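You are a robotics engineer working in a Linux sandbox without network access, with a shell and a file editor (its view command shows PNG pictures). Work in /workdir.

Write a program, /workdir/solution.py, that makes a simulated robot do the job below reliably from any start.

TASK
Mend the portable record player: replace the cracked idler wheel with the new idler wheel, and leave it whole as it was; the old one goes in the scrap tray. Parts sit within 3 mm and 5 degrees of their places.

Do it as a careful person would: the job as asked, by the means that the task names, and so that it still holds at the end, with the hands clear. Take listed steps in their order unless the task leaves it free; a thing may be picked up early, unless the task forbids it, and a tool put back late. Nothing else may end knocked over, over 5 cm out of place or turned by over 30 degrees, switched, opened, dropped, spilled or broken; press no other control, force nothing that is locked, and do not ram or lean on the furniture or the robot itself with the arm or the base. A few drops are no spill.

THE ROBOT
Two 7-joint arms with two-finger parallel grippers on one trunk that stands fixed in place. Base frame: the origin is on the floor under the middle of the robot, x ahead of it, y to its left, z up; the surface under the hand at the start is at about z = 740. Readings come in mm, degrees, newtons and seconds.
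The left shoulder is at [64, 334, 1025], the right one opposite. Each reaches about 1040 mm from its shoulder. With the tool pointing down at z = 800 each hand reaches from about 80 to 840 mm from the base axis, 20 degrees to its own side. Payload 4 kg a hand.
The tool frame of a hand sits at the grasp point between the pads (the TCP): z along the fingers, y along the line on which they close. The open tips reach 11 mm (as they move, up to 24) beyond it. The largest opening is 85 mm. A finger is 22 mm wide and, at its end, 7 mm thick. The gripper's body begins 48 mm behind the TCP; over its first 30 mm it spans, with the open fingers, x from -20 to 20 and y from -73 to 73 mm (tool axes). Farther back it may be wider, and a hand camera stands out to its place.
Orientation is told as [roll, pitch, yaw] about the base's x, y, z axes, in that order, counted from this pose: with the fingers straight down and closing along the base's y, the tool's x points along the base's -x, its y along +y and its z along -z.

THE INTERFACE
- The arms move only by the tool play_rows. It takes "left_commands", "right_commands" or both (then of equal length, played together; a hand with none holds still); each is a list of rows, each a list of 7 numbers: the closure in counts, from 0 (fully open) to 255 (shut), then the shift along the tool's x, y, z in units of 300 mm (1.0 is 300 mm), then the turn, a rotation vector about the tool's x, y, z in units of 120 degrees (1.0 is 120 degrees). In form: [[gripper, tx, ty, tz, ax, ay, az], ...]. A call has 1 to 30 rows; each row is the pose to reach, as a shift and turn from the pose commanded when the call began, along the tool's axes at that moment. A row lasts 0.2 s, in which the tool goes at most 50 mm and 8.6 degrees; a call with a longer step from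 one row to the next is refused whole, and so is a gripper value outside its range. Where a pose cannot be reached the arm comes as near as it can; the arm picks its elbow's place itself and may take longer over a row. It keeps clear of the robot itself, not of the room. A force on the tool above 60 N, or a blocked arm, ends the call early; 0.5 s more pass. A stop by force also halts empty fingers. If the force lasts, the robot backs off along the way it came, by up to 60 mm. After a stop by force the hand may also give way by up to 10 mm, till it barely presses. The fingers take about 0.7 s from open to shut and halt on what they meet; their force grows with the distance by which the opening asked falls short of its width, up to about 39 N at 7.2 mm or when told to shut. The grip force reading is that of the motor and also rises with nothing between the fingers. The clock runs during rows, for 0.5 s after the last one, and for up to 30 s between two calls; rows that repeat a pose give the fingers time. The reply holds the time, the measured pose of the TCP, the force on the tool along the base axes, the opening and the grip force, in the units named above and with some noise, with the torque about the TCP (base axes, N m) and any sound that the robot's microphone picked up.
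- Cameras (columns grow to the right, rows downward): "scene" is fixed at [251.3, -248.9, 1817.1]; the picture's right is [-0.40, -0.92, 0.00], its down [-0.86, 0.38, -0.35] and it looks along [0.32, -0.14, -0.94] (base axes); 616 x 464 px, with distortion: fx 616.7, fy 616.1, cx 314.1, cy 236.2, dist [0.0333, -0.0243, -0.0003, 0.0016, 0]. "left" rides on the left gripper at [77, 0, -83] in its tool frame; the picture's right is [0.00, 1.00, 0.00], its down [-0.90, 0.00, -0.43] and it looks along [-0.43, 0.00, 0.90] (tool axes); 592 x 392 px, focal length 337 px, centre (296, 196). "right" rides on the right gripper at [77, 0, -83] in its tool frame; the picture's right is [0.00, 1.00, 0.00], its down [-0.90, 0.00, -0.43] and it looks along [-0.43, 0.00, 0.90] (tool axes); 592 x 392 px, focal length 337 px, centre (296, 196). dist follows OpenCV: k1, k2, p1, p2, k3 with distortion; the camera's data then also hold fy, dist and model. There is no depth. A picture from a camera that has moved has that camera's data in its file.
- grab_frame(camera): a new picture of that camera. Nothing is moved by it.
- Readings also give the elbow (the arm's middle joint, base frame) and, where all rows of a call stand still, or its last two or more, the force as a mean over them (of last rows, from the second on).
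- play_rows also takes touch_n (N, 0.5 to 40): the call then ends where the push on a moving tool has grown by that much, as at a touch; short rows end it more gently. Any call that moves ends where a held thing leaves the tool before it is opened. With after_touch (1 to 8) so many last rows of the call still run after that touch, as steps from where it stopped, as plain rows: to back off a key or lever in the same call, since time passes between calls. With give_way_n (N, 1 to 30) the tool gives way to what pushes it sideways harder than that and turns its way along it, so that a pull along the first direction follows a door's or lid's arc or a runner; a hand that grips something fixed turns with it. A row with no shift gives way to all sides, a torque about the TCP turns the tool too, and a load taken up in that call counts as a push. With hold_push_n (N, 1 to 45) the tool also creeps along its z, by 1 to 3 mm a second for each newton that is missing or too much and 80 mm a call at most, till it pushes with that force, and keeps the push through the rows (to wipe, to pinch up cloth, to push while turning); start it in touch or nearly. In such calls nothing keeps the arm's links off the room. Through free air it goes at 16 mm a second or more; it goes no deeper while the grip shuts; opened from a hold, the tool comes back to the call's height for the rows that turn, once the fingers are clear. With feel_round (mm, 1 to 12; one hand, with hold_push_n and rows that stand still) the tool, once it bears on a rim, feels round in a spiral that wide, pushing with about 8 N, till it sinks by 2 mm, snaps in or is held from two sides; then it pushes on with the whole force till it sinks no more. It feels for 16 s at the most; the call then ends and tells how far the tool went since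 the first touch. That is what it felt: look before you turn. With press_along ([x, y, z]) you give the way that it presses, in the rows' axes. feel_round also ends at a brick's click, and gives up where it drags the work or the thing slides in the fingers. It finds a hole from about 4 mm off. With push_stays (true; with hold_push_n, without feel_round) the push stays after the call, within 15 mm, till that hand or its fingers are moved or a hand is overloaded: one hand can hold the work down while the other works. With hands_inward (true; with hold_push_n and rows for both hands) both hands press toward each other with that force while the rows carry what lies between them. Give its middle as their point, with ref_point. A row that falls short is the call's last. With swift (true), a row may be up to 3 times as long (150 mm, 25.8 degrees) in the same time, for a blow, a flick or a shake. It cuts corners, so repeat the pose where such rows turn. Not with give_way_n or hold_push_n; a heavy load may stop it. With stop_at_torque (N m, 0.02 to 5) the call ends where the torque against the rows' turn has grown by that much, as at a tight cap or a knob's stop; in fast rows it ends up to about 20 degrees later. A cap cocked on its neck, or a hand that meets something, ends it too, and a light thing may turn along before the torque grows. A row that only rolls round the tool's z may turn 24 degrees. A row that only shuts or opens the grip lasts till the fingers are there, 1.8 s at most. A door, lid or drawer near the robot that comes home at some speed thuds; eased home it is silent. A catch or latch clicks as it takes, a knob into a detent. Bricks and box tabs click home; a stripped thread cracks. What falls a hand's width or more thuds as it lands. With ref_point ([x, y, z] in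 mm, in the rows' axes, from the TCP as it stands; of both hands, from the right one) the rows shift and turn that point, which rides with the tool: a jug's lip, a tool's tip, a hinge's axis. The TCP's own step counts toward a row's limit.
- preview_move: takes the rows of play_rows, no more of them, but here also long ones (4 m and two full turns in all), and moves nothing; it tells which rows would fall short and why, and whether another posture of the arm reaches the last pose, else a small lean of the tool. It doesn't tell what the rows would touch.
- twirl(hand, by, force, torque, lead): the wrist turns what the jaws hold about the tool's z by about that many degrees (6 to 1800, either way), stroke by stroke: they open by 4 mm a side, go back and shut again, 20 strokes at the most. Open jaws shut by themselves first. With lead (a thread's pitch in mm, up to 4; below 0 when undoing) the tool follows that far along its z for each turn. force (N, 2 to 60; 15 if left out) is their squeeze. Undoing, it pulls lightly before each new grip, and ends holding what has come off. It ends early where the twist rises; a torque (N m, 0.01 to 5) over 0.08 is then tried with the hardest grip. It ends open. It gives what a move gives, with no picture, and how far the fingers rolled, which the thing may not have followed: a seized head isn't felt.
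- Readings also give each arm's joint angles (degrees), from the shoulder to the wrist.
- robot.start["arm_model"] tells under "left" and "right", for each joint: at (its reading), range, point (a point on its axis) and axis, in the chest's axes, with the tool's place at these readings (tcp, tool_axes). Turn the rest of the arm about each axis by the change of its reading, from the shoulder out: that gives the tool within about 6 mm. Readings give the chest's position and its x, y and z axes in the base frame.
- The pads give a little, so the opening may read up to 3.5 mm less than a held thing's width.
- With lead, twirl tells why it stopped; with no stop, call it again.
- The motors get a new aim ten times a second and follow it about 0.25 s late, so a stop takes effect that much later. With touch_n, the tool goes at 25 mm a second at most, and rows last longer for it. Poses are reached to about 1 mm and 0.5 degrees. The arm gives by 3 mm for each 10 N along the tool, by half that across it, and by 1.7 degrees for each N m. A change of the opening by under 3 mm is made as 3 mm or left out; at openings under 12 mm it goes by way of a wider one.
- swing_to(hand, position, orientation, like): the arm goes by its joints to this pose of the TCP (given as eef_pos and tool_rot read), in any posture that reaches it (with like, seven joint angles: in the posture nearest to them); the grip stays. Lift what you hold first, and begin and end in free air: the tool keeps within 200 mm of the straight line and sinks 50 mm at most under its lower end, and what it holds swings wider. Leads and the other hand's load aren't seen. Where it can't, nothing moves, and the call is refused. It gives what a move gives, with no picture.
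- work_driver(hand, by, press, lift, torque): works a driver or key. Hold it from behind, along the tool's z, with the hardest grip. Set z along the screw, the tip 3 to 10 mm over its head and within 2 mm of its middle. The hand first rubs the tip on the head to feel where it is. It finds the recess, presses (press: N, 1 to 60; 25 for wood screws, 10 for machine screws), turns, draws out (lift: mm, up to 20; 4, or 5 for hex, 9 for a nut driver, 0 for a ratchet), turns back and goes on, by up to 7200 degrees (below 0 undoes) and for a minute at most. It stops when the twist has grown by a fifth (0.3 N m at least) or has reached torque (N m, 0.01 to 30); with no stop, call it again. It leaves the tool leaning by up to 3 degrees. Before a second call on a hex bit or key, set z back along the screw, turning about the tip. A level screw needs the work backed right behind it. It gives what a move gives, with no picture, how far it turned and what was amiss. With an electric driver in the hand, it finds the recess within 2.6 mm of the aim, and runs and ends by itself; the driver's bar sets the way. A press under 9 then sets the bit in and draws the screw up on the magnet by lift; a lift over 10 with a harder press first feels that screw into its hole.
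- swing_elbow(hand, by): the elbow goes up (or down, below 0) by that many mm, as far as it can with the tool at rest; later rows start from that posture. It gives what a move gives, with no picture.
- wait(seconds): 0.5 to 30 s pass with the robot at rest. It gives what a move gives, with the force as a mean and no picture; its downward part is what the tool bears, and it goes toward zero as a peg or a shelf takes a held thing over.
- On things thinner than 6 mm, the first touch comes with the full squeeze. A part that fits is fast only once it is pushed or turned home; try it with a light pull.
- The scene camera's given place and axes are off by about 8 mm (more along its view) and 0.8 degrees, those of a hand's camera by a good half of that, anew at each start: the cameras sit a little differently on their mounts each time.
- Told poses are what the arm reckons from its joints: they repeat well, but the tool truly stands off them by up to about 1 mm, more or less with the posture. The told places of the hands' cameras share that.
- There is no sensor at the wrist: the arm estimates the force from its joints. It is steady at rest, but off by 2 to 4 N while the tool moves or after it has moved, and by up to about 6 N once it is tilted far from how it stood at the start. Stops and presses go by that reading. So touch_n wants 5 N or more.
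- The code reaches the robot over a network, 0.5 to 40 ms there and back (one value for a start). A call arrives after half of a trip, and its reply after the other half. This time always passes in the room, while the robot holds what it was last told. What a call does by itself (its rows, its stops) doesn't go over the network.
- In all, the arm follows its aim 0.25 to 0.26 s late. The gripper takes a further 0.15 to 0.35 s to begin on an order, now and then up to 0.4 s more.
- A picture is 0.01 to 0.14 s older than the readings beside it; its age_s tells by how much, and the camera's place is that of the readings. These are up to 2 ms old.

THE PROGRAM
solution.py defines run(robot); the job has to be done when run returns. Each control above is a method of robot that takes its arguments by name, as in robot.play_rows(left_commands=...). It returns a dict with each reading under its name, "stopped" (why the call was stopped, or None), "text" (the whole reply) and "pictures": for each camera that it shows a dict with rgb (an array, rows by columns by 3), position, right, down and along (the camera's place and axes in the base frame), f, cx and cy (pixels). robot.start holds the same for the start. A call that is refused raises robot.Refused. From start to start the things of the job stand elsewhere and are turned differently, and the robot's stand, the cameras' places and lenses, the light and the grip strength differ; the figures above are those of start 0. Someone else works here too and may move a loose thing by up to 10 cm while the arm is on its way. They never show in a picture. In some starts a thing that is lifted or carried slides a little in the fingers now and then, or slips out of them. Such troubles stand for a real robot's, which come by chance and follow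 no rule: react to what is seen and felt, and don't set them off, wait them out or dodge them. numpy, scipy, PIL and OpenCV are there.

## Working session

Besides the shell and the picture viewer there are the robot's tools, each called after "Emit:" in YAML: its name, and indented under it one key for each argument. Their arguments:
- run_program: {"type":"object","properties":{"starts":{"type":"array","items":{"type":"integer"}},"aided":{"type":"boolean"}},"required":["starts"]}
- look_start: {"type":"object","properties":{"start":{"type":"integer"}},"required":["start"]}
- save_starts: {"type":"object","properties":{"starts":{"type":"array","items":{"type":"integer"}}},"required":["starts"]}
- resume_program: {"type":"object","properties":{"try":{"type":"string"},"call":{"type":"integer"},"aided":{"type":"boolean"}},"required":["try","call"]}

Start 0 reads:
clock: 0.0
left_eef_pos: [456.6, -60.2, 1154.9]
left_tool_rot: [-0.1, -0.1, 0.1]
left_contact_force: [0.0, 0.0, 0.0]
left_ft_torque: [0.0, 0.0, 0.0]
left_gripper_width: 85.2
left_gripper_force: 0.0
left_joint angles: [45.3, 38.3, 2.9, 31.3, -1.9, 110.3, 136.3]
left_elbow: [247.1, 147.9, 1355.0]
right_eef_pos: [368.8, -507.4, 1137.9]
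right_tool_rot: [0.0, 0.0, 0.0]
right_contact_force: [0.0, 0.0, 0.0]
right_ft_torque: [0.0, 0.0, 0.0]
right_gripper_width: 85.2
right_gripper_force: 0.0
right_joint angles: [-3.1, 5.5, 30.7, 84.4, -2.8, 90.8, -146.3]
right_elbow: [102.9, -339.0, 1443.0]
chest position: [-0.1, 0.1, 1024.7]
chest axes: [[1.0, 0.0, 0.0], [0.0, 1.0, 0.0], [0.0, 0.0, 1.0]]
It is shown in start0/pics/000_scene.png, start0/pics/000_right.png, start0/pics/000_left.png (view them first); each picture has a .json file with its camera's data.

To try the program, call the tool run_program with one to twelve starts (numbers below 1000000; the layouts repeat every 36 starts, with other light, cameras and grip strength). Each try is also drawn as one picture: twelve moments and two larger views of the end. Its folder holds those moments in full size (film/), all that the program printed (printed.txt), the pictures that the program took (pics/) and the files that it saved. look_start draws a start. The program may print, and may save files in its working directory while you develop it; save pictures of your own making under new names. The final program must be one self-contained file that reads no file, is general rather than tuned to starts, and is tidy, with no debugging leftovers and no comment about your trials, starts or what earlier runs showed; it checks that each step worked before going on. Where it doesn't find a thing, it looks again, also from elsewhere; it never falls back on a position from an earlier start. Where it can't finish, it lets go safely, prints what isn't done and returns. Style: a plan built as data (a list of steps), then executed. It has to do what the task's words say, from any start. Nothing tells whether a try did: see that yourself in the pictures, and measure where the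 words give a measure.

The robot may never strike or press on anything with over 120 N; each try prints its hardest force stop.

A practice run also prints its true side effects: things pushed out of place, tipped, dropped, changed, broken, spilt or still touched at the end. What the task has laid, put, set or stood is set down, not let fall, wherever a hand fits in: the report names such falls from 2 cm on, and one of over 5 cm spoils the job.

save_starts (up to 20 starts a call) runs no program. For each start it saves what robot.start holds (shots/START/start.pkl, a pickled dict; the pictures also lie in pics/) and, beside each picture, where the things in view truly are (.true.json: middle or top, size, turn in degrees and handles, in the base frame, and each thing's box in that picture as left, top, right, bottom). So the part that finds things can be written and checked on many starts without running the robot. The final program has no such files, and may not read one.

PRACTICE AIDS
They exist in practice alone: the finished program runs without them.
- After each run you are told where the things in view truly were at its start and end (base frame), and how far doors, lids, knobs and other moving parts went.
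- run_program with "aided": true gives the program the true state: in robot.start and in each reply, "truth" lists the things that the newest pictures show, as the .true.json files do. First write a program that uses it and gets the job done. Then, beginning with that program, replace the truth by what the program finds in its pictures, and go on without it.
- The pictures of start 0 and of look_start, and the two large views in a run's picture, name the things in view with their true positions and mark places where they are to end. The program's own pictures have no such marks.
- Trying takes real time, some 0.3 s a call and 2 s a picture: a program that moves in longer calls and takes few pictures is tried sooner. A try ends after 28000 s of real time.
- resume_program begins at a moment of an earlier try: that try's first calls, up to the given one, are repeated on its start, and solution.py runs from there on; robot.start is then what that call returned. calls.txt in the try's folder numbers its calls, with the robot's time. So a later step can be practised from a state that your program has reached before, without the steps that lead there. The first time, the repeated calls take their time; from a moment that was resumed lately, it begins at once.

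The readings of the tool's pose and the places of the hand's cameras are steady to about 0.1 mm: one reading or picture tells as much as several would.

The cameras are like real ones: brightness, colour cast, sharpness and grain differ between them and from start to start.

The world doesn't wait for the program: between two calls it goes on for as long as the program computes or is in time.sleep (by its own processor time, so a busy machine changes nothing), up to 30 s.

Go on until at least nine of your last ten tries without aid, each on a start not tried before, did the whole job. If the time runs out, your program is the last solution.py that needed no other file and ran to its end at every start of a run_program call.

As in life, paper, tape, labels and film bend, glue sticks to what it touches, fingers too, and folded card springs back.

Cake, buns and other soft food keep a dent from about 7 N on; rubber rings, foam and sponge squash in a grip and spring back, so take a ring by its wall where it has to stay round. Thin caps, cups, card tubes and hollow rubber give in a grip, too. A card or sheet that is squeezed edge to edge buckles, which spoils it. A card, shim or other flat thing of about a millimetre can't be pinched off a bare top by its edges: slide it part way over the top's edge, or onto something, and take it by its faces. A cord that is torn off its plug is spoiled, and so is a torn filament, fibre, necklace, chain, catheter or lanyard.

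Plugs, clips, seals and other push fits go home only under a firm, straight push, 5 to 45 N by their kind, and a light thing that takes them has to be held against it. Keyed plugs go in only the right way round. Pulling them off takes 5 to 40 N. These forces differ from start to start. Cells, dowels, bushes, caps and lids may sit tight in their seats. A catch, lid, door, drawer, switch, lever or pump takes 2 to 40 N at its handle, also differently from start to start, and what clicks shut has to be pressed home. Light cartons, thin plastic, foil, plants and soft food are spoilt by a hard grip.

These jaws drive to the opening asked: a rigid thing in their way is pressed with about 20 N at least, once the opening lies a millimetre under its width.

```bash
cd /workdir; ls -laR . | head -50; cat start0/pics/*.json; nproc; free -g; python3 -V
```

```text
.:
total 16
drwxr-xr-x  4 agent agent 4096 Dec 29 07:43 .
drwxr-xr-x 22 root  root  4096 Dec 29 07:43 ..
drwxr-xr-x  2 agent agent 4096 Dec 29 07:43 pics
drwxr-xr-x  3 agent agent 4096 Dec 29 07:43 start0

./pics:
total 8
drwxr-xr-x 2 agent agent 4096 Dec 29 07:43 .
drwxr-xr-x 4 agent agent 4096 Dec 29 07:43 ..

./start0:
total 12
drwxr-xr-x 3 agent agent 4096 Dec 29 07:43 .
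drwxr-xr-x 4 agent agent 4096 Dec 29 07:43 ..
drwxr-xr-x 2 agent agent 4096 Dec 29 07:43 pics

./start0/pics:
total 1100
drwxr-xr-x 2 agent agent   4096 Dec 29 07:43 .
drwxr-xr-x 3 agent agent   4096 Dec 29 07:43 ..
-rw-r--r-- 1 agent agent    192 Jan  1  1970 000_left.json
-rw-r--r-- 1 agent agent 318674 Jan  1  1970 000_left.png
-rw-r--r-- 1 agent agent    196 Jan  1  1970 000_right.json
-rw-r--r-- 1 agent agent 362526 Jan  1  1970 000_right.png
-rw-r--r-- 1 agent agent    275 Jan  1  1970 000_scene.json
-rw-r--r-- 1 agent agent 420309 Jan  1  1970 000_scene.png
{"position": [379.9, -60.5, 1238.1], "right": [0.0003, 1.0, -0.0013], "down": [0.902, 0.0003, 0.4317], "along": [0.4317, -0.0013, -0.902], "f": 337.2, "cx": 296.0, "cy": 196.0, "age_s": 0.049}{"position": [291.3, -506.7, 1221.2], "right": [0.0021, 1.0, -0.0003], "down": [0.9031, -0.0017, 0.4294], "along": [0.4294, -0.0011, -0.9031], "f": 337.2, "cx": 296.0, "cy": 196.0, "age_s": 0.055}{"position": [251.3, -248.9, 1817.1], "right": [-0.4029, -0.9152, 0.0], "down": [-0.8571, 0.3773, -0.3507], "along": [0.321, -0.1413, -0.9365], "f": 616.7, "cx": 314.1, "cy": 236.2, "fy": 616.1, "dist": [0.0333, -0.0243, -0.0003, 0.0016, 0], "model": "radial", "age_s": 0.12}2
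               total        used        free      shared  buff/cache   available
Mem:               3           0           3           0           0           3
Swap:              0           0           0
Python 3.13.15
```

View /workdir/start0/pics/000_scene.png

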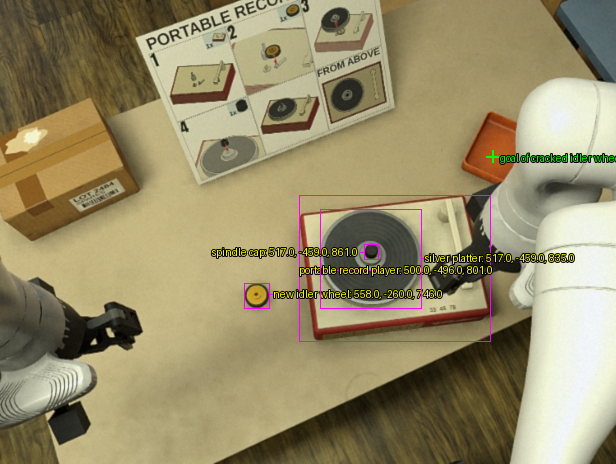

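View /workdir/start0/pics/000_right.png

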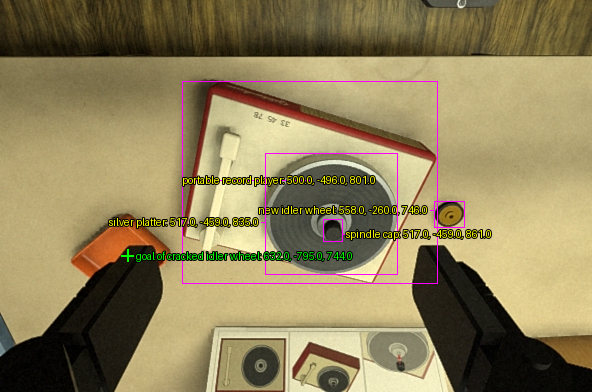

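View /workdir/start0/pics/000_left.png

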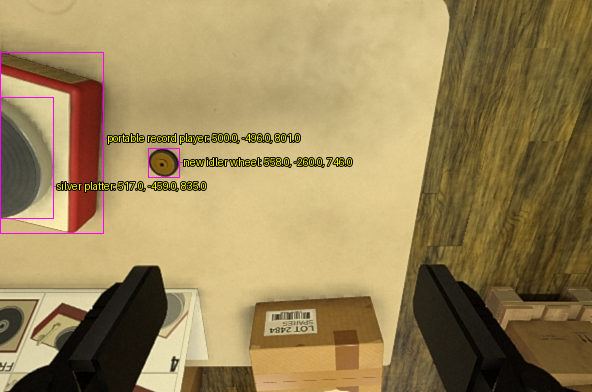

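Emit:
save_starts:
  starts: [0,1,2,3,4,5,6,7,8,9,10,11,12,13,14,15,16,17,18,19]

```text
shots/0: start.pkl, pics/000_scene.true.json, pics/000_right.true.json, pics/000_left.true.json
shots/1: start.pkl, pics/000_scene.true.json, pics/000_right.true.json, pics/000_left.true.json
shots/2: start.pkl, pics/000_scene.true.json, pics/000_right.true.json, pics/000_left.true.json
shots/3: start.pkl, pics/000_scene.true.json, pics/000_right.true.json, pics/000_left.true.json
shots/4: start.pkl, pics/000_scene.true.json, pics/000_right.true.json, pics/000_left.true.json
shots/5: start.pkl, pics/000_scene.true.json, pics/000_right.true.json, pics/000_left.true.json
shots/6: start.pkl, pics/000_scene.true.json, pics/000_right.true.json, pics/000_left.true.json
shots/7: start.pkl, pics/000_scene.true.json, pics/000_right.true.json, pics/000_left.true.json
shots/8: start.pkl, pics/000_scene.true.json, pics/000_right.true.json, pics/000_left.true.json
shots/9: start.pkl, pics/000_scene.true.json, pics/000_right.true.json, pics/000_left.true.json
shots/10: start.pkl, pics/000_scene.true.json, pics/000_right.true.json, pics/000_left.true.json
shots/11: start.pkl, pics/000_scene.true.json, pics/000_right.true.json, pics/000_left.true.json
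shots/12: start.pkl, pics/000_scene.true.json, pics/000_right.true.json, pics/000_left.true.json
shots/13: start.pkl, pics/000_scene.true.json, pics/000_right.true.json, pics/000_left.true.json
shots/14: start.pkl, pics/000_scene.true.json, pics/000_right.true.json, pics/000_left.true.json
shots/15: start.pkl, pics/000_scene.true.json, pics/000_right.true.json, pics/000_left.true.json
shots/16: start.pkl, pics/000_scene.true.json, pics/000_right.true.json, pics/000_left.true.json
shots/17: start.pkl, pics/000_scene.true.json, pics/000_right.true.json, pics/000_left.true.json
shots/18: start.pkl, pics/000_scene.true.json, pics/000_right.true.json, pics/000_left.true.json
shots/19: start.pkl, pics/000_scene.true.json, pics/000_right.true.json, pics/000_left.true.json
```

```bash
cd /workdir; python3 -c "
from PIL import Image
im=Image.open('start0/pics/000_scene.png').crop((130,0,410,190)).resize((1400,950),Image.LANCZOS); im.save('/tmp/a.png')"; pip list 2>/dev/null
```

```text
(no output)
```

View /tmp/a.png

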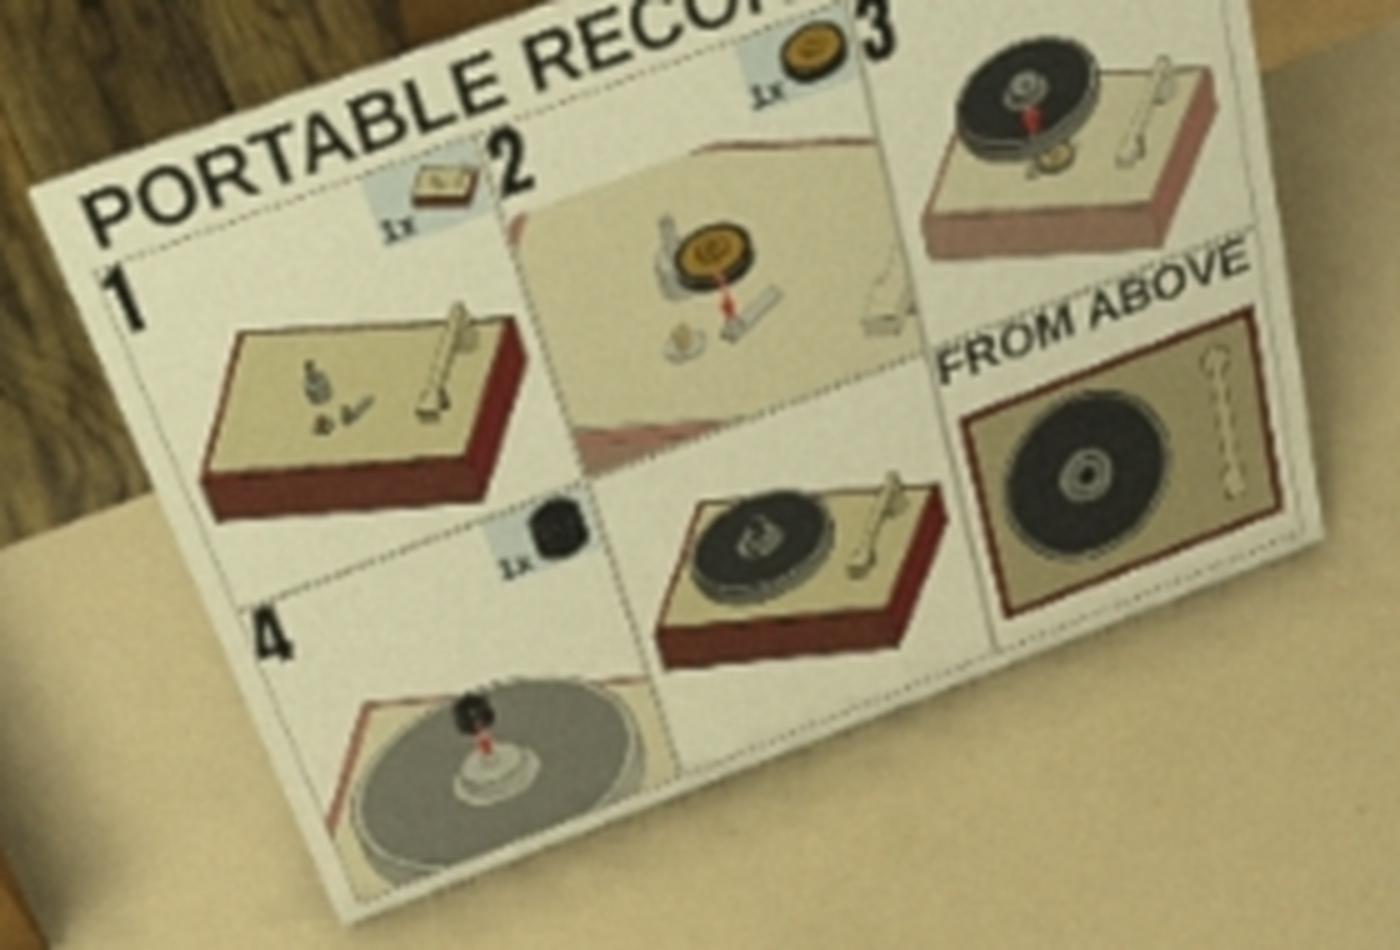

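```bash
cd /workdir; cat shots/0/pics/*.true.json; echo; python3 -c "
import pickle
d=pickle.load(open('shots/0/start.pkl','rb'))
for k,v in d.items():
    if k=='pictures':
        for c,p in v.items(): print(c,{a:(b if a!='rgb' else b.shape) for a,b in p.items()})
    else: print(k,repr(v))
"; ls shots/0 shots/0/pics; python3 -c "
import numpy,scipy,cv2,PIL;print(numpy.__version__,scipy.__version__,cv2.__version__,PIL.__version__)"; python3 -c "import matplotlib"
```

```text
{"time_s": 0.0, "things": [{"name": "portable record player", "centre": [500.0, -496.0, 801.0], "size": [300.0, 220.0, 123.0], "yaw": -107.0, "tilt": 0, "foot_top_z": [740.0, 863.0], "box": [0, 52, 103, 233]}, {"name": "new idler wheel", "centre": [558.0, -260.0, 746.0], "size": [44.0, 44.0, 13.0], "yaw": -90.0, "tilt": 0, "foot_top_z": [740.0, 753.0], "box": [148, 148, 179, 177]}, {"name": "silver platter", "centre": [517.0, -459.0, 835.0], "size": [171.0, 171.0, 34.0], "yaw": -107.0, "tilt": 0, "foot_top_z": [818.0, 852.0], "box": [0, 97, 53, 218]}, {"name": "spindle cap", "centre": [517.0, -459.0, 861.0], "size": [22.0, 21.0, 17.0], "yaw": -107.0, "tilt": 0, "foot_top_z": [853.0, 870.0]}, {"name": "idler scrap", "top": [632.0, -795.0, 744.0], "size": [124.0, 94.0], "yaw": -52.0}]}{"time_s": 0.0, "things": [{"name": "portable record player", "centre": [500.0, -496.0, 801.0], "size": [300.0, 220.0, 123.0], "yaw": -107.0, "tilt": 0, "foot_top_z": [740.0, 863.0], "box": [182, 81, 437, 283]}, {"name": "new idler wheel", "centre": [558.0, -260.0, 746.0], "size": [44.0, 44.0, 13.0], "yaw": -90.0, "tilt": 0, "foot_top_z": [740.0, 753.0], "box": [434, 201, 464, 227]}, {"name": "silver platter", "centre": [517.0, -459.0, 835.0], "size": [171.0, 171.0, 34.0], "yaw": -107.0, "tilt": 0, "foot_top_z": [818.0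, 852.0], "box": [265, 153, 397, 274]}, {"name": "spindle cap", "centre": [517.0, -459.0, 861.0], "size": [22.0, 21.0, 17.0], "yaw": -107.0, "tilt": 0, "foot_top_z": [853.0, 870.0], "box": [323, 219, 342, 241]}, {"name": "idler scrap", "top": [632.0, -795.0, 744.0], "size": [124.0, 94.0], "yaw": -52.0}]}{"time_s": 0.0, "things": [{"name": "portable record player", "centre": [500.0, -496.0, 801.0], "size": [300.0, 220.0, 123.0], "yaw": -107.0, "tilt": 0, "foot_top_z": [740.0, 863.0], "box": [299, 195, 490, 341]}, {"name": "new idler wheel", "centre": [558.0, -260.0, 746.0], "size": [44.0, 44.0, 13.0], "yaw": -90.0, "tilt": 0, "foot_top_z": [740.0, 753.0], "box": [244, 283, 269, 308]}, {"name": "silver platter", "centre": [517.0, -459.0, 835.0], "size": [171.0, 171.0, 34.0], "yaw": -107.0, "tilt": 0, "foot_top_z": [818.0, 852.0], "box": [320, 209, 421, 308]}, {"name": "spindle cap", "centre": [517.0, -459.0, 861.0], "size": [22.0, 21.0, 17.0], "yaw": -107.0, "tilt": 0, "foot_top_z": [853.0, 870.0], "box": [364, 244, 378, 259]}, {"name": "idler scrap", "top": [632.0, -795.0, 744.0], "size": [124.0, 94.0], "yaw": -52.0}]}
stopped None
text 'clock: 0.0\nleft_eef_pos: [456.6, -60.2, 1154.9]\nleft_tool_rot: [-0.1, -0.1, 0.1]\nleft_contact_force: [0.0, 0.0, 0.0]\nleft_ft_torque: [0.0, 0.0, 0.0]\nleft_gripper_width: 85.2\nleft_gripper_force: 0.0\nleft_joint angles: [45.3, 38.3, 2.9, 31.3, -1.9, 110.3, 136.3]\nleft_elbow: [247.1, 147.9, 1355.0]\nright_eef_pos: [368.8, -507.4, 1137.9]\nright_tool_rot: [0.0, 0.0, 0.0]\nright_contact_force: [0.0, 0.0, 0.0]\nright_ft_torque: [0.0, 0.0, 0.0]\nright_gripper_width: 85.2\nright_gripper_force: 0.0\nright_joint angles: [-3.1, 5.5, 30.7, 84.4, -2.8, 90.8, -146.3]\nright_elbow: [102.9, -339.0, 1443.0]\nchest position: [-0.1, 0.1, 1024.7]\nchest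 axes: [[1.0, 0.0, 0.0], [0.0, 1.0, 0.0], [0.0, 0.0, 1.0]]'
clock 0.0
left_eef_pos [456.6, -60.2, 1154.9]
left_tool_rot [-0.1, -0.1, 0.1]
left_contact_force [0.0, 0.0, 0.0]
left_ft_torque [0.0, 0.0, 0.0]
left_gripper_width 85.2
left_gripper_force 0.0
left_joint angles [45.3, 38.3, 2.9, 31.3, -1.9, 110.3, 136.3]
left_elbow [247.1, 147.9, 1355.0]
right_eef_pos [368.8, -507.4, 1137.9]
right_tool_rot [0.0, 0.0, 0.0]
right_contact_force [0.0, 0.0, 0.0]
right_ft_torque [0.0, 0.0, 0.0]
right_gripper_width 85.2
right_gripper_force 0.0
right_joint angles [-3.1, 5.5, 30.7, 84.4, -2.8, 90.8, -146.3]
right_elbow [102.9, -339.0, 1443.0]
chest position [-0.1, 0.1, 1024.7]
chest axes [[1.0, 0.0, 0.0], [0.0, 1.0, 0.0], [0.0, 0.0, 1.0]]
scene {'position': array([ 251.3, -248.9, 1817.1]), 'right': array([-0.4029, -0.9152,  0.    ]), 'down': array([-0.8571,  0.3773, -0.3507]), 'along': array([ 0.321 , -0.1413, -0.9365]), 'f': 616.7, 'cx': 314.1, 'cy': 236.2, 'fy': 616.1, 'dist': array([ 0.0333, -0.0243, -0.0003,  0.0016,  0.    ]), 'model': 'radial', 'age_s': 0.12, 'rgb': (464, 616, 3)}
right {'position': array([ 291.3, -506.7, 1221.2]), 'right': array([ 2.1e-03,  1.0e+00, -3.0e-04]), 'down': array([ 0.9031, -0.0017,  0.4294]), 'along': array([ 0.4294, -0.0011, -0.9031]), 'f': 337.2, 'cx': 296.0, 'cy': 196.0, 'age_s': 0.055, 'rgb': (392, 592, 3)}
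left {'position': array([ 379.9,  -60.5, 1238.1]), 'right': array([ 3.0e-04,  1.0e+00, -1.3e-03]), 'down': array([9.020e-01, 3.000e-04, 4.317e-01]), 'along': array([ 0.4317, -0.0013, -0.902 ]), 'f': 337.2, 'cx': 296.0, 'cy': 196.0, 'age_s': 0.049, 'rgb': (392, 592, 3)}
arm_model {'left': {'at': [45.29, 38.28, 2.91, 31.33, -1.86, 110.27, 136.26], 'range': [[-175.0, 175.0], [-126.0, 126.0], [-175.0, 175.0], [2.0, 145.0], [-175.0, 175.0], [-117.0, 117.0], [-175.0, 175.0]], 'point': [[60.0, 330.0, -128.4], [63.8, 333.8, 0.0], [160.0, 245.6, 165.2], [247.4, 148.4, 330.1], [384.3, 8.8, 402.6], [456.0, -59.8, 439.6], [456.3, -60.2, 272.1]], 'axis': [[0.0, 0.0, -1.0], [0.7106, 0.7036, 0.0], [0.4359, -0.4402, 0.785], [0.6816, 0.731, 0.0315], [0.6779, -0.6471, 0.3488], [0.6902, 0.7236, 0.001], [0.0026, -0.0011, -1.0]], 'slides': [False, False, False, False, False, False, False], 'tcp': [456.7, -60.3, 130.1], 'tool_axes': [[-1.0, -0.0016, -0.0026], [-0.0016, 1.0, -0.0011], [0.0026, -0.0011, -1.0]]}, 'right': {'at': [-3.12, 5.54, 30.71, 84.44, -2.83, 90.79, -146.34], 'range': [[-175.0, 175.0], [-126.0, 126.0], [-175.0, 175.0], [2.0, 145.0], [-175.0, 175.0], [-117.0, 117.0], [-175.0, 175.0]], 'point': [[60.0, -330.0, -128.4], [59.7, -335.4, 0.0], [79.6, -342.8, 209.4], [103.5, -338.6, 418.5], [280.4, -448.9, 421.1], [368.7, -507.5, 422.5], [368.8, -507.3, 255.1]], 'axis': [[0.0, 0.0, 1.0], [0.0544, 0.9985, 0.0], [-0.0964, 0.0053, -0.9953], [0.5543, 0.8308, -0.0493], [-0.8322, 0.5544, -0.0139], [0.5544, 0.8322, 0.0], [-0.0002, 0.0001, 1.0]], 'slides': [False, False, False, False, False, False, False], 'tcp': [368.8, -507.3, 113.0], 'tool_axes': [[-1.0, 0.0002, -0.0002], [0.0002, 1.0, -0.0001], [0.0002, -0.0001, -1.0]]}}
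shots/0:
pics
start.pkl

shots/0/pics:
000_left.json
000_left.png
000_left.true.json
000_right.json
000_right.png
000_right.true.json
000_scene.json
000_scene.png
000_scene.true.json
2.3.5 1.16.1 4.12.0 12.3.0Traceback (most recent call last):
  File "<string>", line 1, in <module>
    import matplotlib
ModuleNotFoundError: No module named 'matplotlib'
```

Emit:
save_starts:
  starts: [20,21,22,23,24,25]

```text
shots/20: start.pkl, pics/000_scene.true.json, pics/000_right.true.json, pics/000_left.true.json
shots/21: start.pkl, pics/000_scene.true.json, pics/000_right.true.json, pics/000_left.true.json
shots/22: start.pkl, pics/000_scene.true.json, pics/000_right.true.json, pics/000_left.true.json
shots/23: start.pkl, pics/000_scene.true.json, pics/000_right.true.json, pics/000_left.true.json
shots/24: start.pkl, pics/000_scene.true.json, pics/000_right.true.json, pics/000_left.true.json
shots/25: start.pkl, pics/000_scene.true.json, pics/000_right.true.json, pics/000_left.true.json
```

```bash
cd /workdir; cat > tab.py <<'E'
import json,pickle,glob
for s in range(26):
    th={}
    for c in ('scene','left','right'):
        for t in json.load(open(f'shots/{s}/pics/000_{c}.true.json'))['things']:
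            th.setdefault(t['name'],t)
    d=pickle.load(open(f'shots/{s}/start.pkl','rb'))
    print(s,'L',d['left_eef_pos'],d['left_tool_rot'],'R',d['right_eef_pos'],d['right_tool_rot'],'cam',d['pictures']['scene']['position'], d['chest position'])
    for n,t in th.items(): print('    ',n,t.get('centre',t.get('top')),t['size'],t['yaw'],t.get('foot_top_z'))
E
python3 tab.py
python3 -c "
from PIL import Image
for k in range(3):
    W=Image.new('RGB',(616*3,464*3))
    for i in range(9):
        s=k*9+i
        if s>25: break
        W.paste(Image.open(f'shots/{s}/pics/000_scene.png'),(616*(i%3),464*(i//3)))
    W.save(f'/tmp/m{k}.png')
"
```

```text
0 L [456.6, -60.2, 1154.9] [-0.1, -0.1, 0.1] R [368.8, -507.4, 1137.9] [0.0, 0.0, 0.0] cam [ 251.3 -248.9 1817.1] [-0.1, 0.1, 1024.7]
     portable record player [500.0, -496.0, 801.0] [300.0, 220.0, 123.0] -107.0 [740.0, 863.0]
     new idler wheel [558.0, -260.0, 746.0] [44.0, 44.0, 13.0] -90.0 [740.0, 753.0]
     silver platter [517.0, -459.0, 835.0] [171.0, 171.0, 34.0] -107.0 [818.0, 852.0]
     spindle cap [517.0, -459.0, 861.0] [22.0, 21.0, 17.0] -107.0 [853.0, 870.0]
     idler scrap [632.0, -795.0, 744.0] [124.0, 94.0] -52.0 None
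1 L [538.4, -75.0, 1025.1] [-0.1, -0.1, 0.1] R [393.1, -444.9, 1133.1] [0.2, -0.3, 0.1] cam [ 306.  -697.8 1822.3] [0.1, 0.1, 1024.7]
     portable record player [559.0, -484.0, 801.0] [300.0, 220.0, 123.0] -118.0 [740.0, 863.0]
     new idler wheel [634.0, -217.0, 746.0] [44.0, 44.0, 13.0] 16.0 [740.0, 753.0]
     silver platter [582.0, -451.0, 835.0] [171.0, 171.0, 34.0] -118.0 [818.0, 852.0]
     spindle cap [582.0, -451.0, 861.0] [22.0, 21.0, 17.0] -118.0 [853.0, 870.0]
     idler scrap [618.0, -836.0, 744.0] [124.0, 94.0] -60.0 None
     spares carton [915.0, -20.0, 795.0] [220.0, 160.0, 110.0] -86.0 [740.0, 850.0]
2 L [458.2, -37.8, 1154.6] [0.0, 0.0, 0.0] R [256.3, -381.6, 1098.5] [0.0, 0.0, 0.1] cam [ 135.1 -404.1 2157.5] [-0.1, -0.2, 1025.0]
     portable record player [570.0, -453.0, 801.0] [300.0, 220.0, 123.0] -105.0 [740.0, 863.0]
     new idler wheel [679.0, -187.0, 746.0] [44.0, 44.0, 13.0] -116.0 [740.0, 753.0]
     silver platter [586.0, -416.0, 835.0] [171.0, 171.0, 34.0] -105.0 [818.0, 852.0]
     spindle cap [586.0, -416.0, 861.0] [22.0, 21.0, 17.0] -105.0 [853.0, 870.0]
     idler scrap [573.0, -797.0, 744.0] [124.0, 94.0] -104.0 None
3 L [458.8, -25.8, 1154.5] [0.0, 0.1, 0.0] R [363.6, -497.6, 1151.6] [0.0, 0.1, 0.0] cam [ 377.  -377.8 1835.1] [0.1, -0.1, 1024.9]
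     portable record player [627.0, -427.0, 801.0] [300.0, 220.0, 123.0] -120.0 [740.0, 863.0]
     new idler wheel [672.0, -118.0, 746.0] [44.0, 44.0, 13.0] 19.0 [740.0, 753.0]
     silver platter [651.0, -394.0, 835.0] [171.0, 171.0, 34.0] -120.0 [818.0, 852.0]
     spindle cap [651.0, -394.0, 861.0] [22.0, 21.0, 17.0] -120.0 [853.0, 870.0]
     idler scrap [616.0, -761.0, 744.0] [124.0, 94.0] -100.0 None
4 L [457.0, -50.5, 1154.7] [0.0, 0.0, 0.0] R [340.2, -522.1, 1050.1] [0.0, 0.0, 0.0] cam [  363.8 -1031.   1603.5] [-0.1, -0.1, 1024.9]
     portable record player [599.0, -421.0, 801.0] [300.0, 220.0, 123.0] -40.0 [740.0, 863.0]
     new idler wheel [596.0, -75.0, 746.0] [44.0, 44.0, 13.0] 31.0 [740.0, 753.0]
     silver platter [571.0, -391.0, 835.0] [171.0, 171.0, 34.0] -40.0 [818.0, 852.0]
     spindle cap [572.0, -391.0, 861.0] [22.0, 21.0, 17.0] -40.0 [853.0, 870.0]
     idler scrap [600.0, -771.0, 744.0] [124.0, 94.0] -117.0 None
5 L [543.3, -3.0, 1066.9] [0.0, 0.0, 0.0] R [482.6, -577.2, 1049.1] [0.0, 0.0, 0.0] cam [ 372.9 -195.1 1850.6] [-0.1, 0.0, 1024.7]
     portable record player [619.0, -524.0, 801.0] [300.0, 220.0, 123.0] -48.0 [740.0, 863.0]
     new idler wheel [670.0, -122.0, 746.0] [44.0, 44.0, 13.0] -86.0 [740.0, 753.0]
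     silver platter [595.0, -491.0, 835.0] [171.0, 171.0, 34.0] -48.0 [818.0, 852.0]
     spindle cap [595.0, -491.0, 861.0] [22.0, 21.0, 17.0] -48.0 [853.0, 870.0]
     idler scrap [672.0, -855.0, 744.0] [124.0, 94.0] -102.0 None
6 L [451.3, -88.3, 1058.3] [0.0, 0.0, 0.1] R [425.3, -460.5, 1069.5] [0.0, 0.0, 0.0] cam [ 168.4 -150.1 2079.4] [-0.1, -0.2, 1024.9]
     portable record player [493.0, -328.0, 801.0] [300.0, 220.0, 123.0] -91.0 [740.0, 863.0]
     new idler wheel [762.0, -211.0, 746.0] [44.0, 44.0, 13.0] 93.0 [740.0, 753.0]
     silver platter [498.0, -288.0, 835.0] [171.0, 171.0, 34.0] -91.0 [818.0, 852.0]
     spindle cap [498.0, -288.0, 861.0] [22.0, 21.0, 17.0] -91.0 [853.0, 870.0]
     idler scrap [539.0, -727.0, 744.0] [124.0, 94.0] -67.0 None
     leaflet [784.0, -500.0, 873.0] [420.0, 193.0, 265.0] -100.0 [740.0, 1005.0]
     scrap tray [539.0, -727.0, 755.0] [130.0, 100.0, 30.0] -67.0 [740.0, 770.0]
7 L [543.4, -11.6, 1066.2] [0.0, 0.0, 0.0] R [452.6, -601.0, 1057.0] [0.0, 0.0, 0.0] cam [ 128.3  221.1 1553. ] [-0.1, -0.0, 1024.8]
     portable record player [508.0, -380.0, 801.0] [300.0, 220.0, 123.0] -75.0 [740.0, 863.0]
     new idler wheel [571.0, -135.0, 746.0] [44.0, 44.0, 13.0] 115.0 [740.0, 753.0]
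     silver platter [502.0, -340.0, 835.0] [171.0, 171.0, 34.0] -75.0 [818.0, 852.0]
     spindle cap [502.0, -340.0, 861.0] [22.0, 21.0, 17.0] -75.0 [853.0, 870.0]
     idler scrap [625.0, -816.0, 744.0] [124.0, 94.0] -69.0 None
     scrap tray [625.0, -816.0, 755.0] [130.0, 100.0, 30.0] -69.0 [740.0, 770.0]
     spares carton [865.0, -20.0, 795.0] [220.0, 160.0, 110.0] -86.0 [740.0, 850.0]
     leaflet [817.0, -483.0, 873.0] [420.0, 193.0, 265.0] -91.0 [740.0, 1005.0]
8 L [542.2, 28.5, 1086.0] [0.1, 0.1, -0.1] R [450.9, -436.5, 1075.9] [-0.2, -0.1, 0.1] cam [ 359.1 -234.6 1832.7] [-0.2, 0.1, 1024.9]
     portable record player [597.0, -290.0, 801.0] [300.0, 220.0, 123.0] -147.0 [740.0, 863.0]
     new idler wheel [697.0, -49.0, 746.0] [44.0, 44.0, 13.0] -86.0 [740.0, 753.0]
     silver platter [634.0, -272.0, 835.0] [171.0, 171.0, 34.0] -147.0 [818.0, 852.0]
     spindle cap [634.0, -272.0, 861.0] [22.0, 21.0, 17.0] -147.0 [853.0, 870.0]
     idler scrap [746.0, -660.0, 744.0] [124.0, 94.0] -101.0 None
9 L [451.5, -86.6, 1069.7] [0.0, 0.0, 0.0] R [298.9, -453.2, 1108.4] [0.0, 0.1, 0.0] cam [ 198.1 -999.  1618.8] [0.0, 0.0, 1024.8]
     portable record player [559.0, -557.0, 801.0] [300.0, 220.0, 123.0] -65.0 [740.0, 863.0]
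     new idler wheel [661.0, -201.0, 746.0] [44.0, 44.0, 13.0] -123.0 [740.0, 753.0]
     silver platter [547.0, -519.0, 835.0] [171.0, 171.0, 34.0] -65.0 [818.0, 852.0]
     spindle cap [547.0, -519.0, 861.0] [22.0, 21.0, 17.0] -65.0 [853.0, 870.0]
     idler scrap [564.0, -825.0, 744.0] [124.0, 94.0] -87.0 None
10 L [455.3, -66.0, 1100.2] [0.0, -0.1, 0.0] R [442.6, -608.1, 1068.8] [0.1, 0.0, 0.0] cam [ 226.5 -490.4 2177.5] [-0.1, 0.1, 1024.7]
     portable record player [604.0, -506.0, 801.0] [300.0, 220.0, 123.0] -136.0 [740.0, 863.0]
     new idler wheel [571.0, -206.0, 746.0] [44.0, 44.0, 13.0] 64.0 [740.0, 753.0]
     silver platter [636.0, -482.0, 835.0] [171.0, 171.0, 34.0] -136.0 [818.0, 852.0]
     spindle cap [636.0, -482.0, 861.0] [22.0, 21.0, 17.0] -136.0 [853.0, 870.0]
     idler scrap [679.0, -801.0, 744.0] [124.0, 94.0] -128.0 None
     scrap tray [679.0, -801.0, 755.0] [130.0, 100.0, 30.0] -128.0 [740.0, 770.0]
11 L [368.8, -74.7, 1154.4] [0.0, 0.0, 0.0] R [402.6, -480.2, 1089.3] [0.1, 0.0, 0.0] cam [  97.4 -744.8 2123.4] [0.0, 0.1, 1025.0]
     portable record player [513.0, -500.0, 801.0] [300.0, 220.0, 123.0] -97.0 [740.0, 863.0]
     new idler wheel [661.0, -162.0, 746.0] [44.0, 44.0, 13.0] 10.0 [740.0, 753.0]
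     silver platter [524.0, -461.0, 835.0] [171.0, 171.0, 34.0] -97.0 [818.0, 852.0]
     spindle cap [524.0, -461.0, 861.0] [22.0, 21.0, 17.0] -97.0 [853.0, 870.0]
     idler scrap [541.0, -801.0, 744.0] [124.0, 94.0] -115.0 None
12 L [543.2, 2.8, 1071.8] [0.0, 0.0, 0.0] R [472.5, -487.6, 1070.2] [0.0, 0.1, 0.0] cam [ 185.6 -266.4 2206.1] [0.2, -0.1, 1024.8]
     portable record player [575.0, -265.0, 801.0] [300.0, 220.0, 123.0] -81.0 [740.0, 863.0]
     new idler wheel [596.0, 26.0, 746.0] [44.0, 44.0, 13.0] 88.0 [740.0, 753.0]
     silver platter [574.0, -224.0, 835.0] [171.0, 171.0, 34.0] -81.0 [818.0, 852.0]
     spindle cap [574.0, -224.0, 861.0] [22.0, 21.0, 17.0] -81.0 [853.0, 870.0]
     idler scrap [633.0, -764.0, 744.0] [124.0, 94.0] -126.0 None
13 L [452.1, -83.5, 1072.4] [0.0, 0.0, 0.1] R [443.0, -567.1, 1058.5] [0.0, 0.0, 0.0] cam [2.0000e-01 2.3140e+02 1.2399e+03] [0.1, -0.0, 1024.9]
     portable record player [567.0, -352.0, 801.0] [300.0, 220.0, 123.0] -105.0 [740.0, 863.0]
     new idler wheel [707.0, -131.0, 746.0] [44.0, 44.0, 13.0] 2.0 [740.0, 753.0]
     silver platter [582.0, -314.0, 835.0] [171.0, 171.0, 34.0] -105.0 [818.0, 852.0]
     spindle cap [582.0, -314.0, 861.0] [22.0, 21.0, 17.0] -105.0 [853.0, 870.0]
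     idler scrap [726.0, -717.0, 744.0] [124.0, 94.0] -108.0 None
     scrap tray [726.0, -717.0, 755.0] [130.0, 100.0, 30.0] -108.0 [740.0, 770.0]
14 L [459.7, 9.7, 1143.5] [0.0, 0.0, 0.0] R [422.7, -462.8, 1138.0] [0.0, 0.0, 0.0] cam [ 353.5 -128.9 1783.9] [-0.1, -0.1, 1024.8]
     portable record player [634.0, -337.0, 801.0] [300.0, 220.0, 123.0] -121.0 [740.0, 863.0]
     new idler wheel [820.0, -2.0, 746.0] [44.0, 44.0, 13.0] -2.0 [740.0, 753.0]
     silver platter [659.0, -305.0, 835.0] [171.0, 171.0, 34.0] -121.0 [818.0, 852.0]
     spindle cap [659.0, -305.0, 861.0] [22.0, 21.0, 17.0] -121.0 [853.0, 870.0]
     idler scrap [694.0, -633.0, 744.0] [124.0, 94.0] -58.0 None
15 L [456.6, -56.6, 1155.3] [-0.1, -0.1, 0.0] R [373.3, -546.5, 1147.1] [0.0, 0.0, 0.0] cam [ 193.4 -274.6 1807.5] [0.1, 0.0, 1024.8]
     portable record player [498.0, -525.0, 801.0] [300.0, 220.0, 123.0] -93.0 [740.0, 863.0]
     new idler wheel [650.0, -256.0, 746.0] [44.0, 44.0, 13.0] 120.0 [740.0, 753.0]
     silver platter [505.0, -486.0, 835.0] [171.0, 171.0, 34.0] -93.0 [818.0, 852.0]
     spindle cap [505.0, -486.0, 861.0] [22.0, 21.0, 17.0] -93.0 [853.0, 870.0]
     idler scrap [554.0, -794.0, 744.0] [124.0, 94.0] -109.0 None
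16 L [538.0, -75.7, 1025.3] [-0.1, 0.0, 0.0] R [473.2, -497.9, 1059.0] [0.0, 0.1, 0.1] cam [ 240.1 -237.3 2100.1] [0.1, 0.0, 1024.8]
     portable record player [615.0, -445.0, 801.0] [300.0, 220.0, 123.0] -91.0 [740.0, 863.0]
     new idler wheel [579.0, -176.0, 746.0] [44.0, 44.0, 13.0] 121.0 [740.0, 753.0]
     silver platter [621.0, -405.0, 835.0] [171.0, 171.0, 34.0] -91.0 [818.0, 852.0]
     spindle cap [621.0, -405.0, 861.0] [22.0, 21.0, 17.0] -91.0 [853.0, 870.0]
     idler scrap [601.0, -715.0, 744.0] [124.0, 94.0] -88.0 None
     scrap tray [601.0, -715.0, 755.0] [130.0, 100.0, 30.0] -88.0 [740.0, 770.0]
17 L [455.1, -63.9, 1070.0] [0.1, 0.0, 0.0] R [358.4, -514.9, 1112.9] [0.0, -0.1, 0.0] cam [ 270.  -412.5 1839.3] [0.0, 0.0, 1024.8]
     portable record player [577.0, -458.0, 801.0] [300.0, 220.0, 123.0] -80.0 [740.0, 863.0]
     new idler wheel [567.0, -155.0, 746.0] [44.0, 44.0, 13.0] -29.0 [740.0, 753.0]
     silver platter [575.0, -418.0, 835.0] [171.0, 171.0, 34.0] -80.0 [818.0, 852.0]
     spindle cap [575.0, -418.0, 861.0] [22.0, 21.0, 17.0] -80.0 [853.0, 870.0]
     idler scrap [726.0, -744.0, 744.0] [124.0, 94.0] -102.0 None
18 L [459.3, -14.6, 1154.7] [0.0, 0.0, 0.0] R [390.9, -448.6, 1154.9] [0.0, 0.0, 0.1] cam [ 365.1 -351.2 1858.8] [-0.0, -0.0, 1024.8]
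     portable record player [604.0, -411.0, 801.0] [300.0, 220.0, 123.0] -119.0 [740.0, 863.0]
     new idler wheel [616.0, -137.0, 746.0] [44.0, 44.0, 13.0] -124.0 [740.0, 753.0]
     silver platter [627.0, -378.0, 835.0] [171.0, 171.0, 34.0] -119.0 [818.0, 852.0]
     spindle cap [627.0, -378.0, 861.0] [22.0, 21.0, 17.0] -119.0 [853.0, 870.0]
     idler scrap [730.0, -739.0, 744.0] [124.0, 94.0] -53.0 None
19 L [451.7, -86.4, 1058.0] [0.0, 0.0, 0.0] R [427.7, -458.0, 1096.0] [0.0, 0.0, 0.0] cam [ 420.9 -480.8 1829.5] [0.0, 0.0, 1024.8]
     portable record player [594.0, -424.0, 801.0] [300.0, 220.0, 123.0] -109.0 [740.0, 863.0]
     new idler wheel [647.0, -146.0, 746.0] [44.0, 44.0, 13.0] -109.0 [740.0, 753.0]
     silver platter [612.0, -388.0, 835.0] [171.0, 171.0, 34.0] -109.0 [818.0, 852.0]
     spindle cap [612.0, -388.0, 861.0] [22.0, 21.0, 17.0] -109.0 [853.0, 870.0]
     idler scrap [724.0, -723.0, 744.0] [124.0, 94.0] -70.0 None
20 L [451.4, -87.0, 1080.1] [0.0, 0.0, 0.0] R [392.4, -541.4, 1139.0] [0.0, 0.0, 0.0] cam [ 174.6 -518.3 2104.2] [-0.0, 0.1, 1025.1]
     portable record player [556.0, -397.0, 801.0] [300.0, 220.0, 123.0] -103.0 [740.0, 863.0]
     new idler wheel [723.0, -115.0, 746.0] [44.0, 44.0, 13.0] 37.0 [740.0, 753.0]
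     silver platter [570.0, -359.0, 835.0] [171.0, 171.0, 34.0] -103.0 [818.0, 852.0]
     spindle cap [570.0, -359.0, 861.0] [22.0, 21.0, 17.0] -103.0 [853.0, 870.0]
     idler scrap [596.0, -712.0, 744.0] [124.0, 94.0] -100.0 None
21 L [459.3, -22.9, 1154.1] [0.0, 0.0, 0.1] R [436.8, -450.3, 1101.1] [0.0, 0.0, 0.0] cam [ 294.  -357.6 1813.8] [-0.2, 0.0, 1024.9]
     portable record player [607.0, -445.0, 801.0] [300.0, 220.0, 123.0] -129.0 [740.0, 863.0]
     new idler wheel [623.0, -184.0, 746.0] [44.0, 44.0, 13.0] -150.0 [740.0, 753.0]
     silver platter [636.0, -417.0, 835.0] [171.0, 171.0, 34.0] -129.0 [818.0, 852.0]
     spindle cap [636.0, -417.0, 861.0] [22.0, 21.0, 17.0] -129.0 [853.0, 870.0]
     idler scrap [587.0, -763.0, 744.0] [124.0, 94.0] -110.0 None
22 L [459.1, -24.3, 1154.7] [0.0, 0.0, 0.0] R [423.3, -522.8, 1131.7] [0.0, 0.0, 0.0] cam [   21.7 -1048.6  1510.1] [0.0, -0.1, 1024.6]
     portable record player [500.0, -492.0, 801.0] [300.0, 220.0, 123.0] -114.0 [740.0, 863.0]
     new idler wheel [668.0, -177.0, 746.0] [44.0, 44.0, 13.0] 112.0 [740.0, 753.0]
     silver platter [520.0, -458.0, 835.0] [171.0, 171.0, 34.0] -114.0 [818.0, 852.0]
     spindle cap [520.0, -458.0, 861.0] [22.0, 21.0, 17.0] -114.0 [853.0, 870.0]
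     idler scrap [542.0, -820.0, 744.0] [124.0, 94.0] -65.0 None
23 L [459.7, -7.3, 1143.4] [0.1, 0.0, 0.0] R [378.5, -500.0, 1127.4] [0.0, 0.0, -0.1] cam [ 246.  -330.4 2178.9] [-0.2, 0.1, 1024.7]
     portable record player [573.0, -489.0, 801.0] [300.0, 220.0, 123.0] -113.0 [740.0, 863.0]
     new idler wheel [647.0, -147.0, 746.0] [44.0, 44.0, 13.0] -93.0 [740.0, 753.0]
     silver platter [593.0, -454.0, 835.0] [171.0, 171.0, 34.0] -113.0 [818.0, 852.0]
     spindle cap [593.0, -454.0, 861.0] [22.0, 21.0, 17.0] -113.0 [853.0, 870.0]
     idler scrap [622.0, -775.0, 744.0] [124.0, 94.0] -71.0 None
24 L [457.2, -50.1, 1153.9] [-0.1, 0.1, -0.1] R [319.2, -491.0, 1088.9] [0.0, -0.1, 0.0] cam [ 359.5 -212.  1801.9] [0.1, -0.1, 1024.9]
     portable record player [579.0, -442.0, 801.0] [300.0, 220.0, 123.0] -57.0 [740.0, 863.0]
     new idler wheel [609.0, -138.0, 746.0] [44.0, 44.0, 13.0] 164.0 [740.0, 753.0]
     silver platter [561.0, -405.0, 835.0] [171.0, 171.0, 34.0] -57.0 [818.0, 852.0]
     spindle cap [561.0, -405.0, 861.0] [22.0, 21.0, 17.0] -57.0 [853.0, 870.0]
     idler scrap [566.0, -786.0, 744.0] [124.0, 94.0] -62.0 None
25 L [458.5, -33.4, 1154.6] [0.0, 0.0, 0.0] R [295.1, -456.4, 1054.0] [0.0, -0.1, 0.0] cam [ 296.  -421.8 1851.4] [-0.0, 0.1, 1024.9]
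     portable record player [522.0, -411.0, 801.0] [300.0, 220.0, 123.0] -90.0 [740.0, 863.0]
     new idler wheel [577.0, -145.0, 746.0] [44.0, 44.0, 13.0] -100.0 [740.0, 753.0]
     silver platter [527.0, -371.0, 835.0] [171.0, 171.0, 34.0] -90.0 [818.0, 852.0]
     spindle cap [527.0, -371.0, 861.0] [22.0, 21.0, 17.0] -90.0 [853.0, 870.0]
     idler scrap [557.0, -809.0, 744.0] [124.0, 94.0] -115.0 None
```

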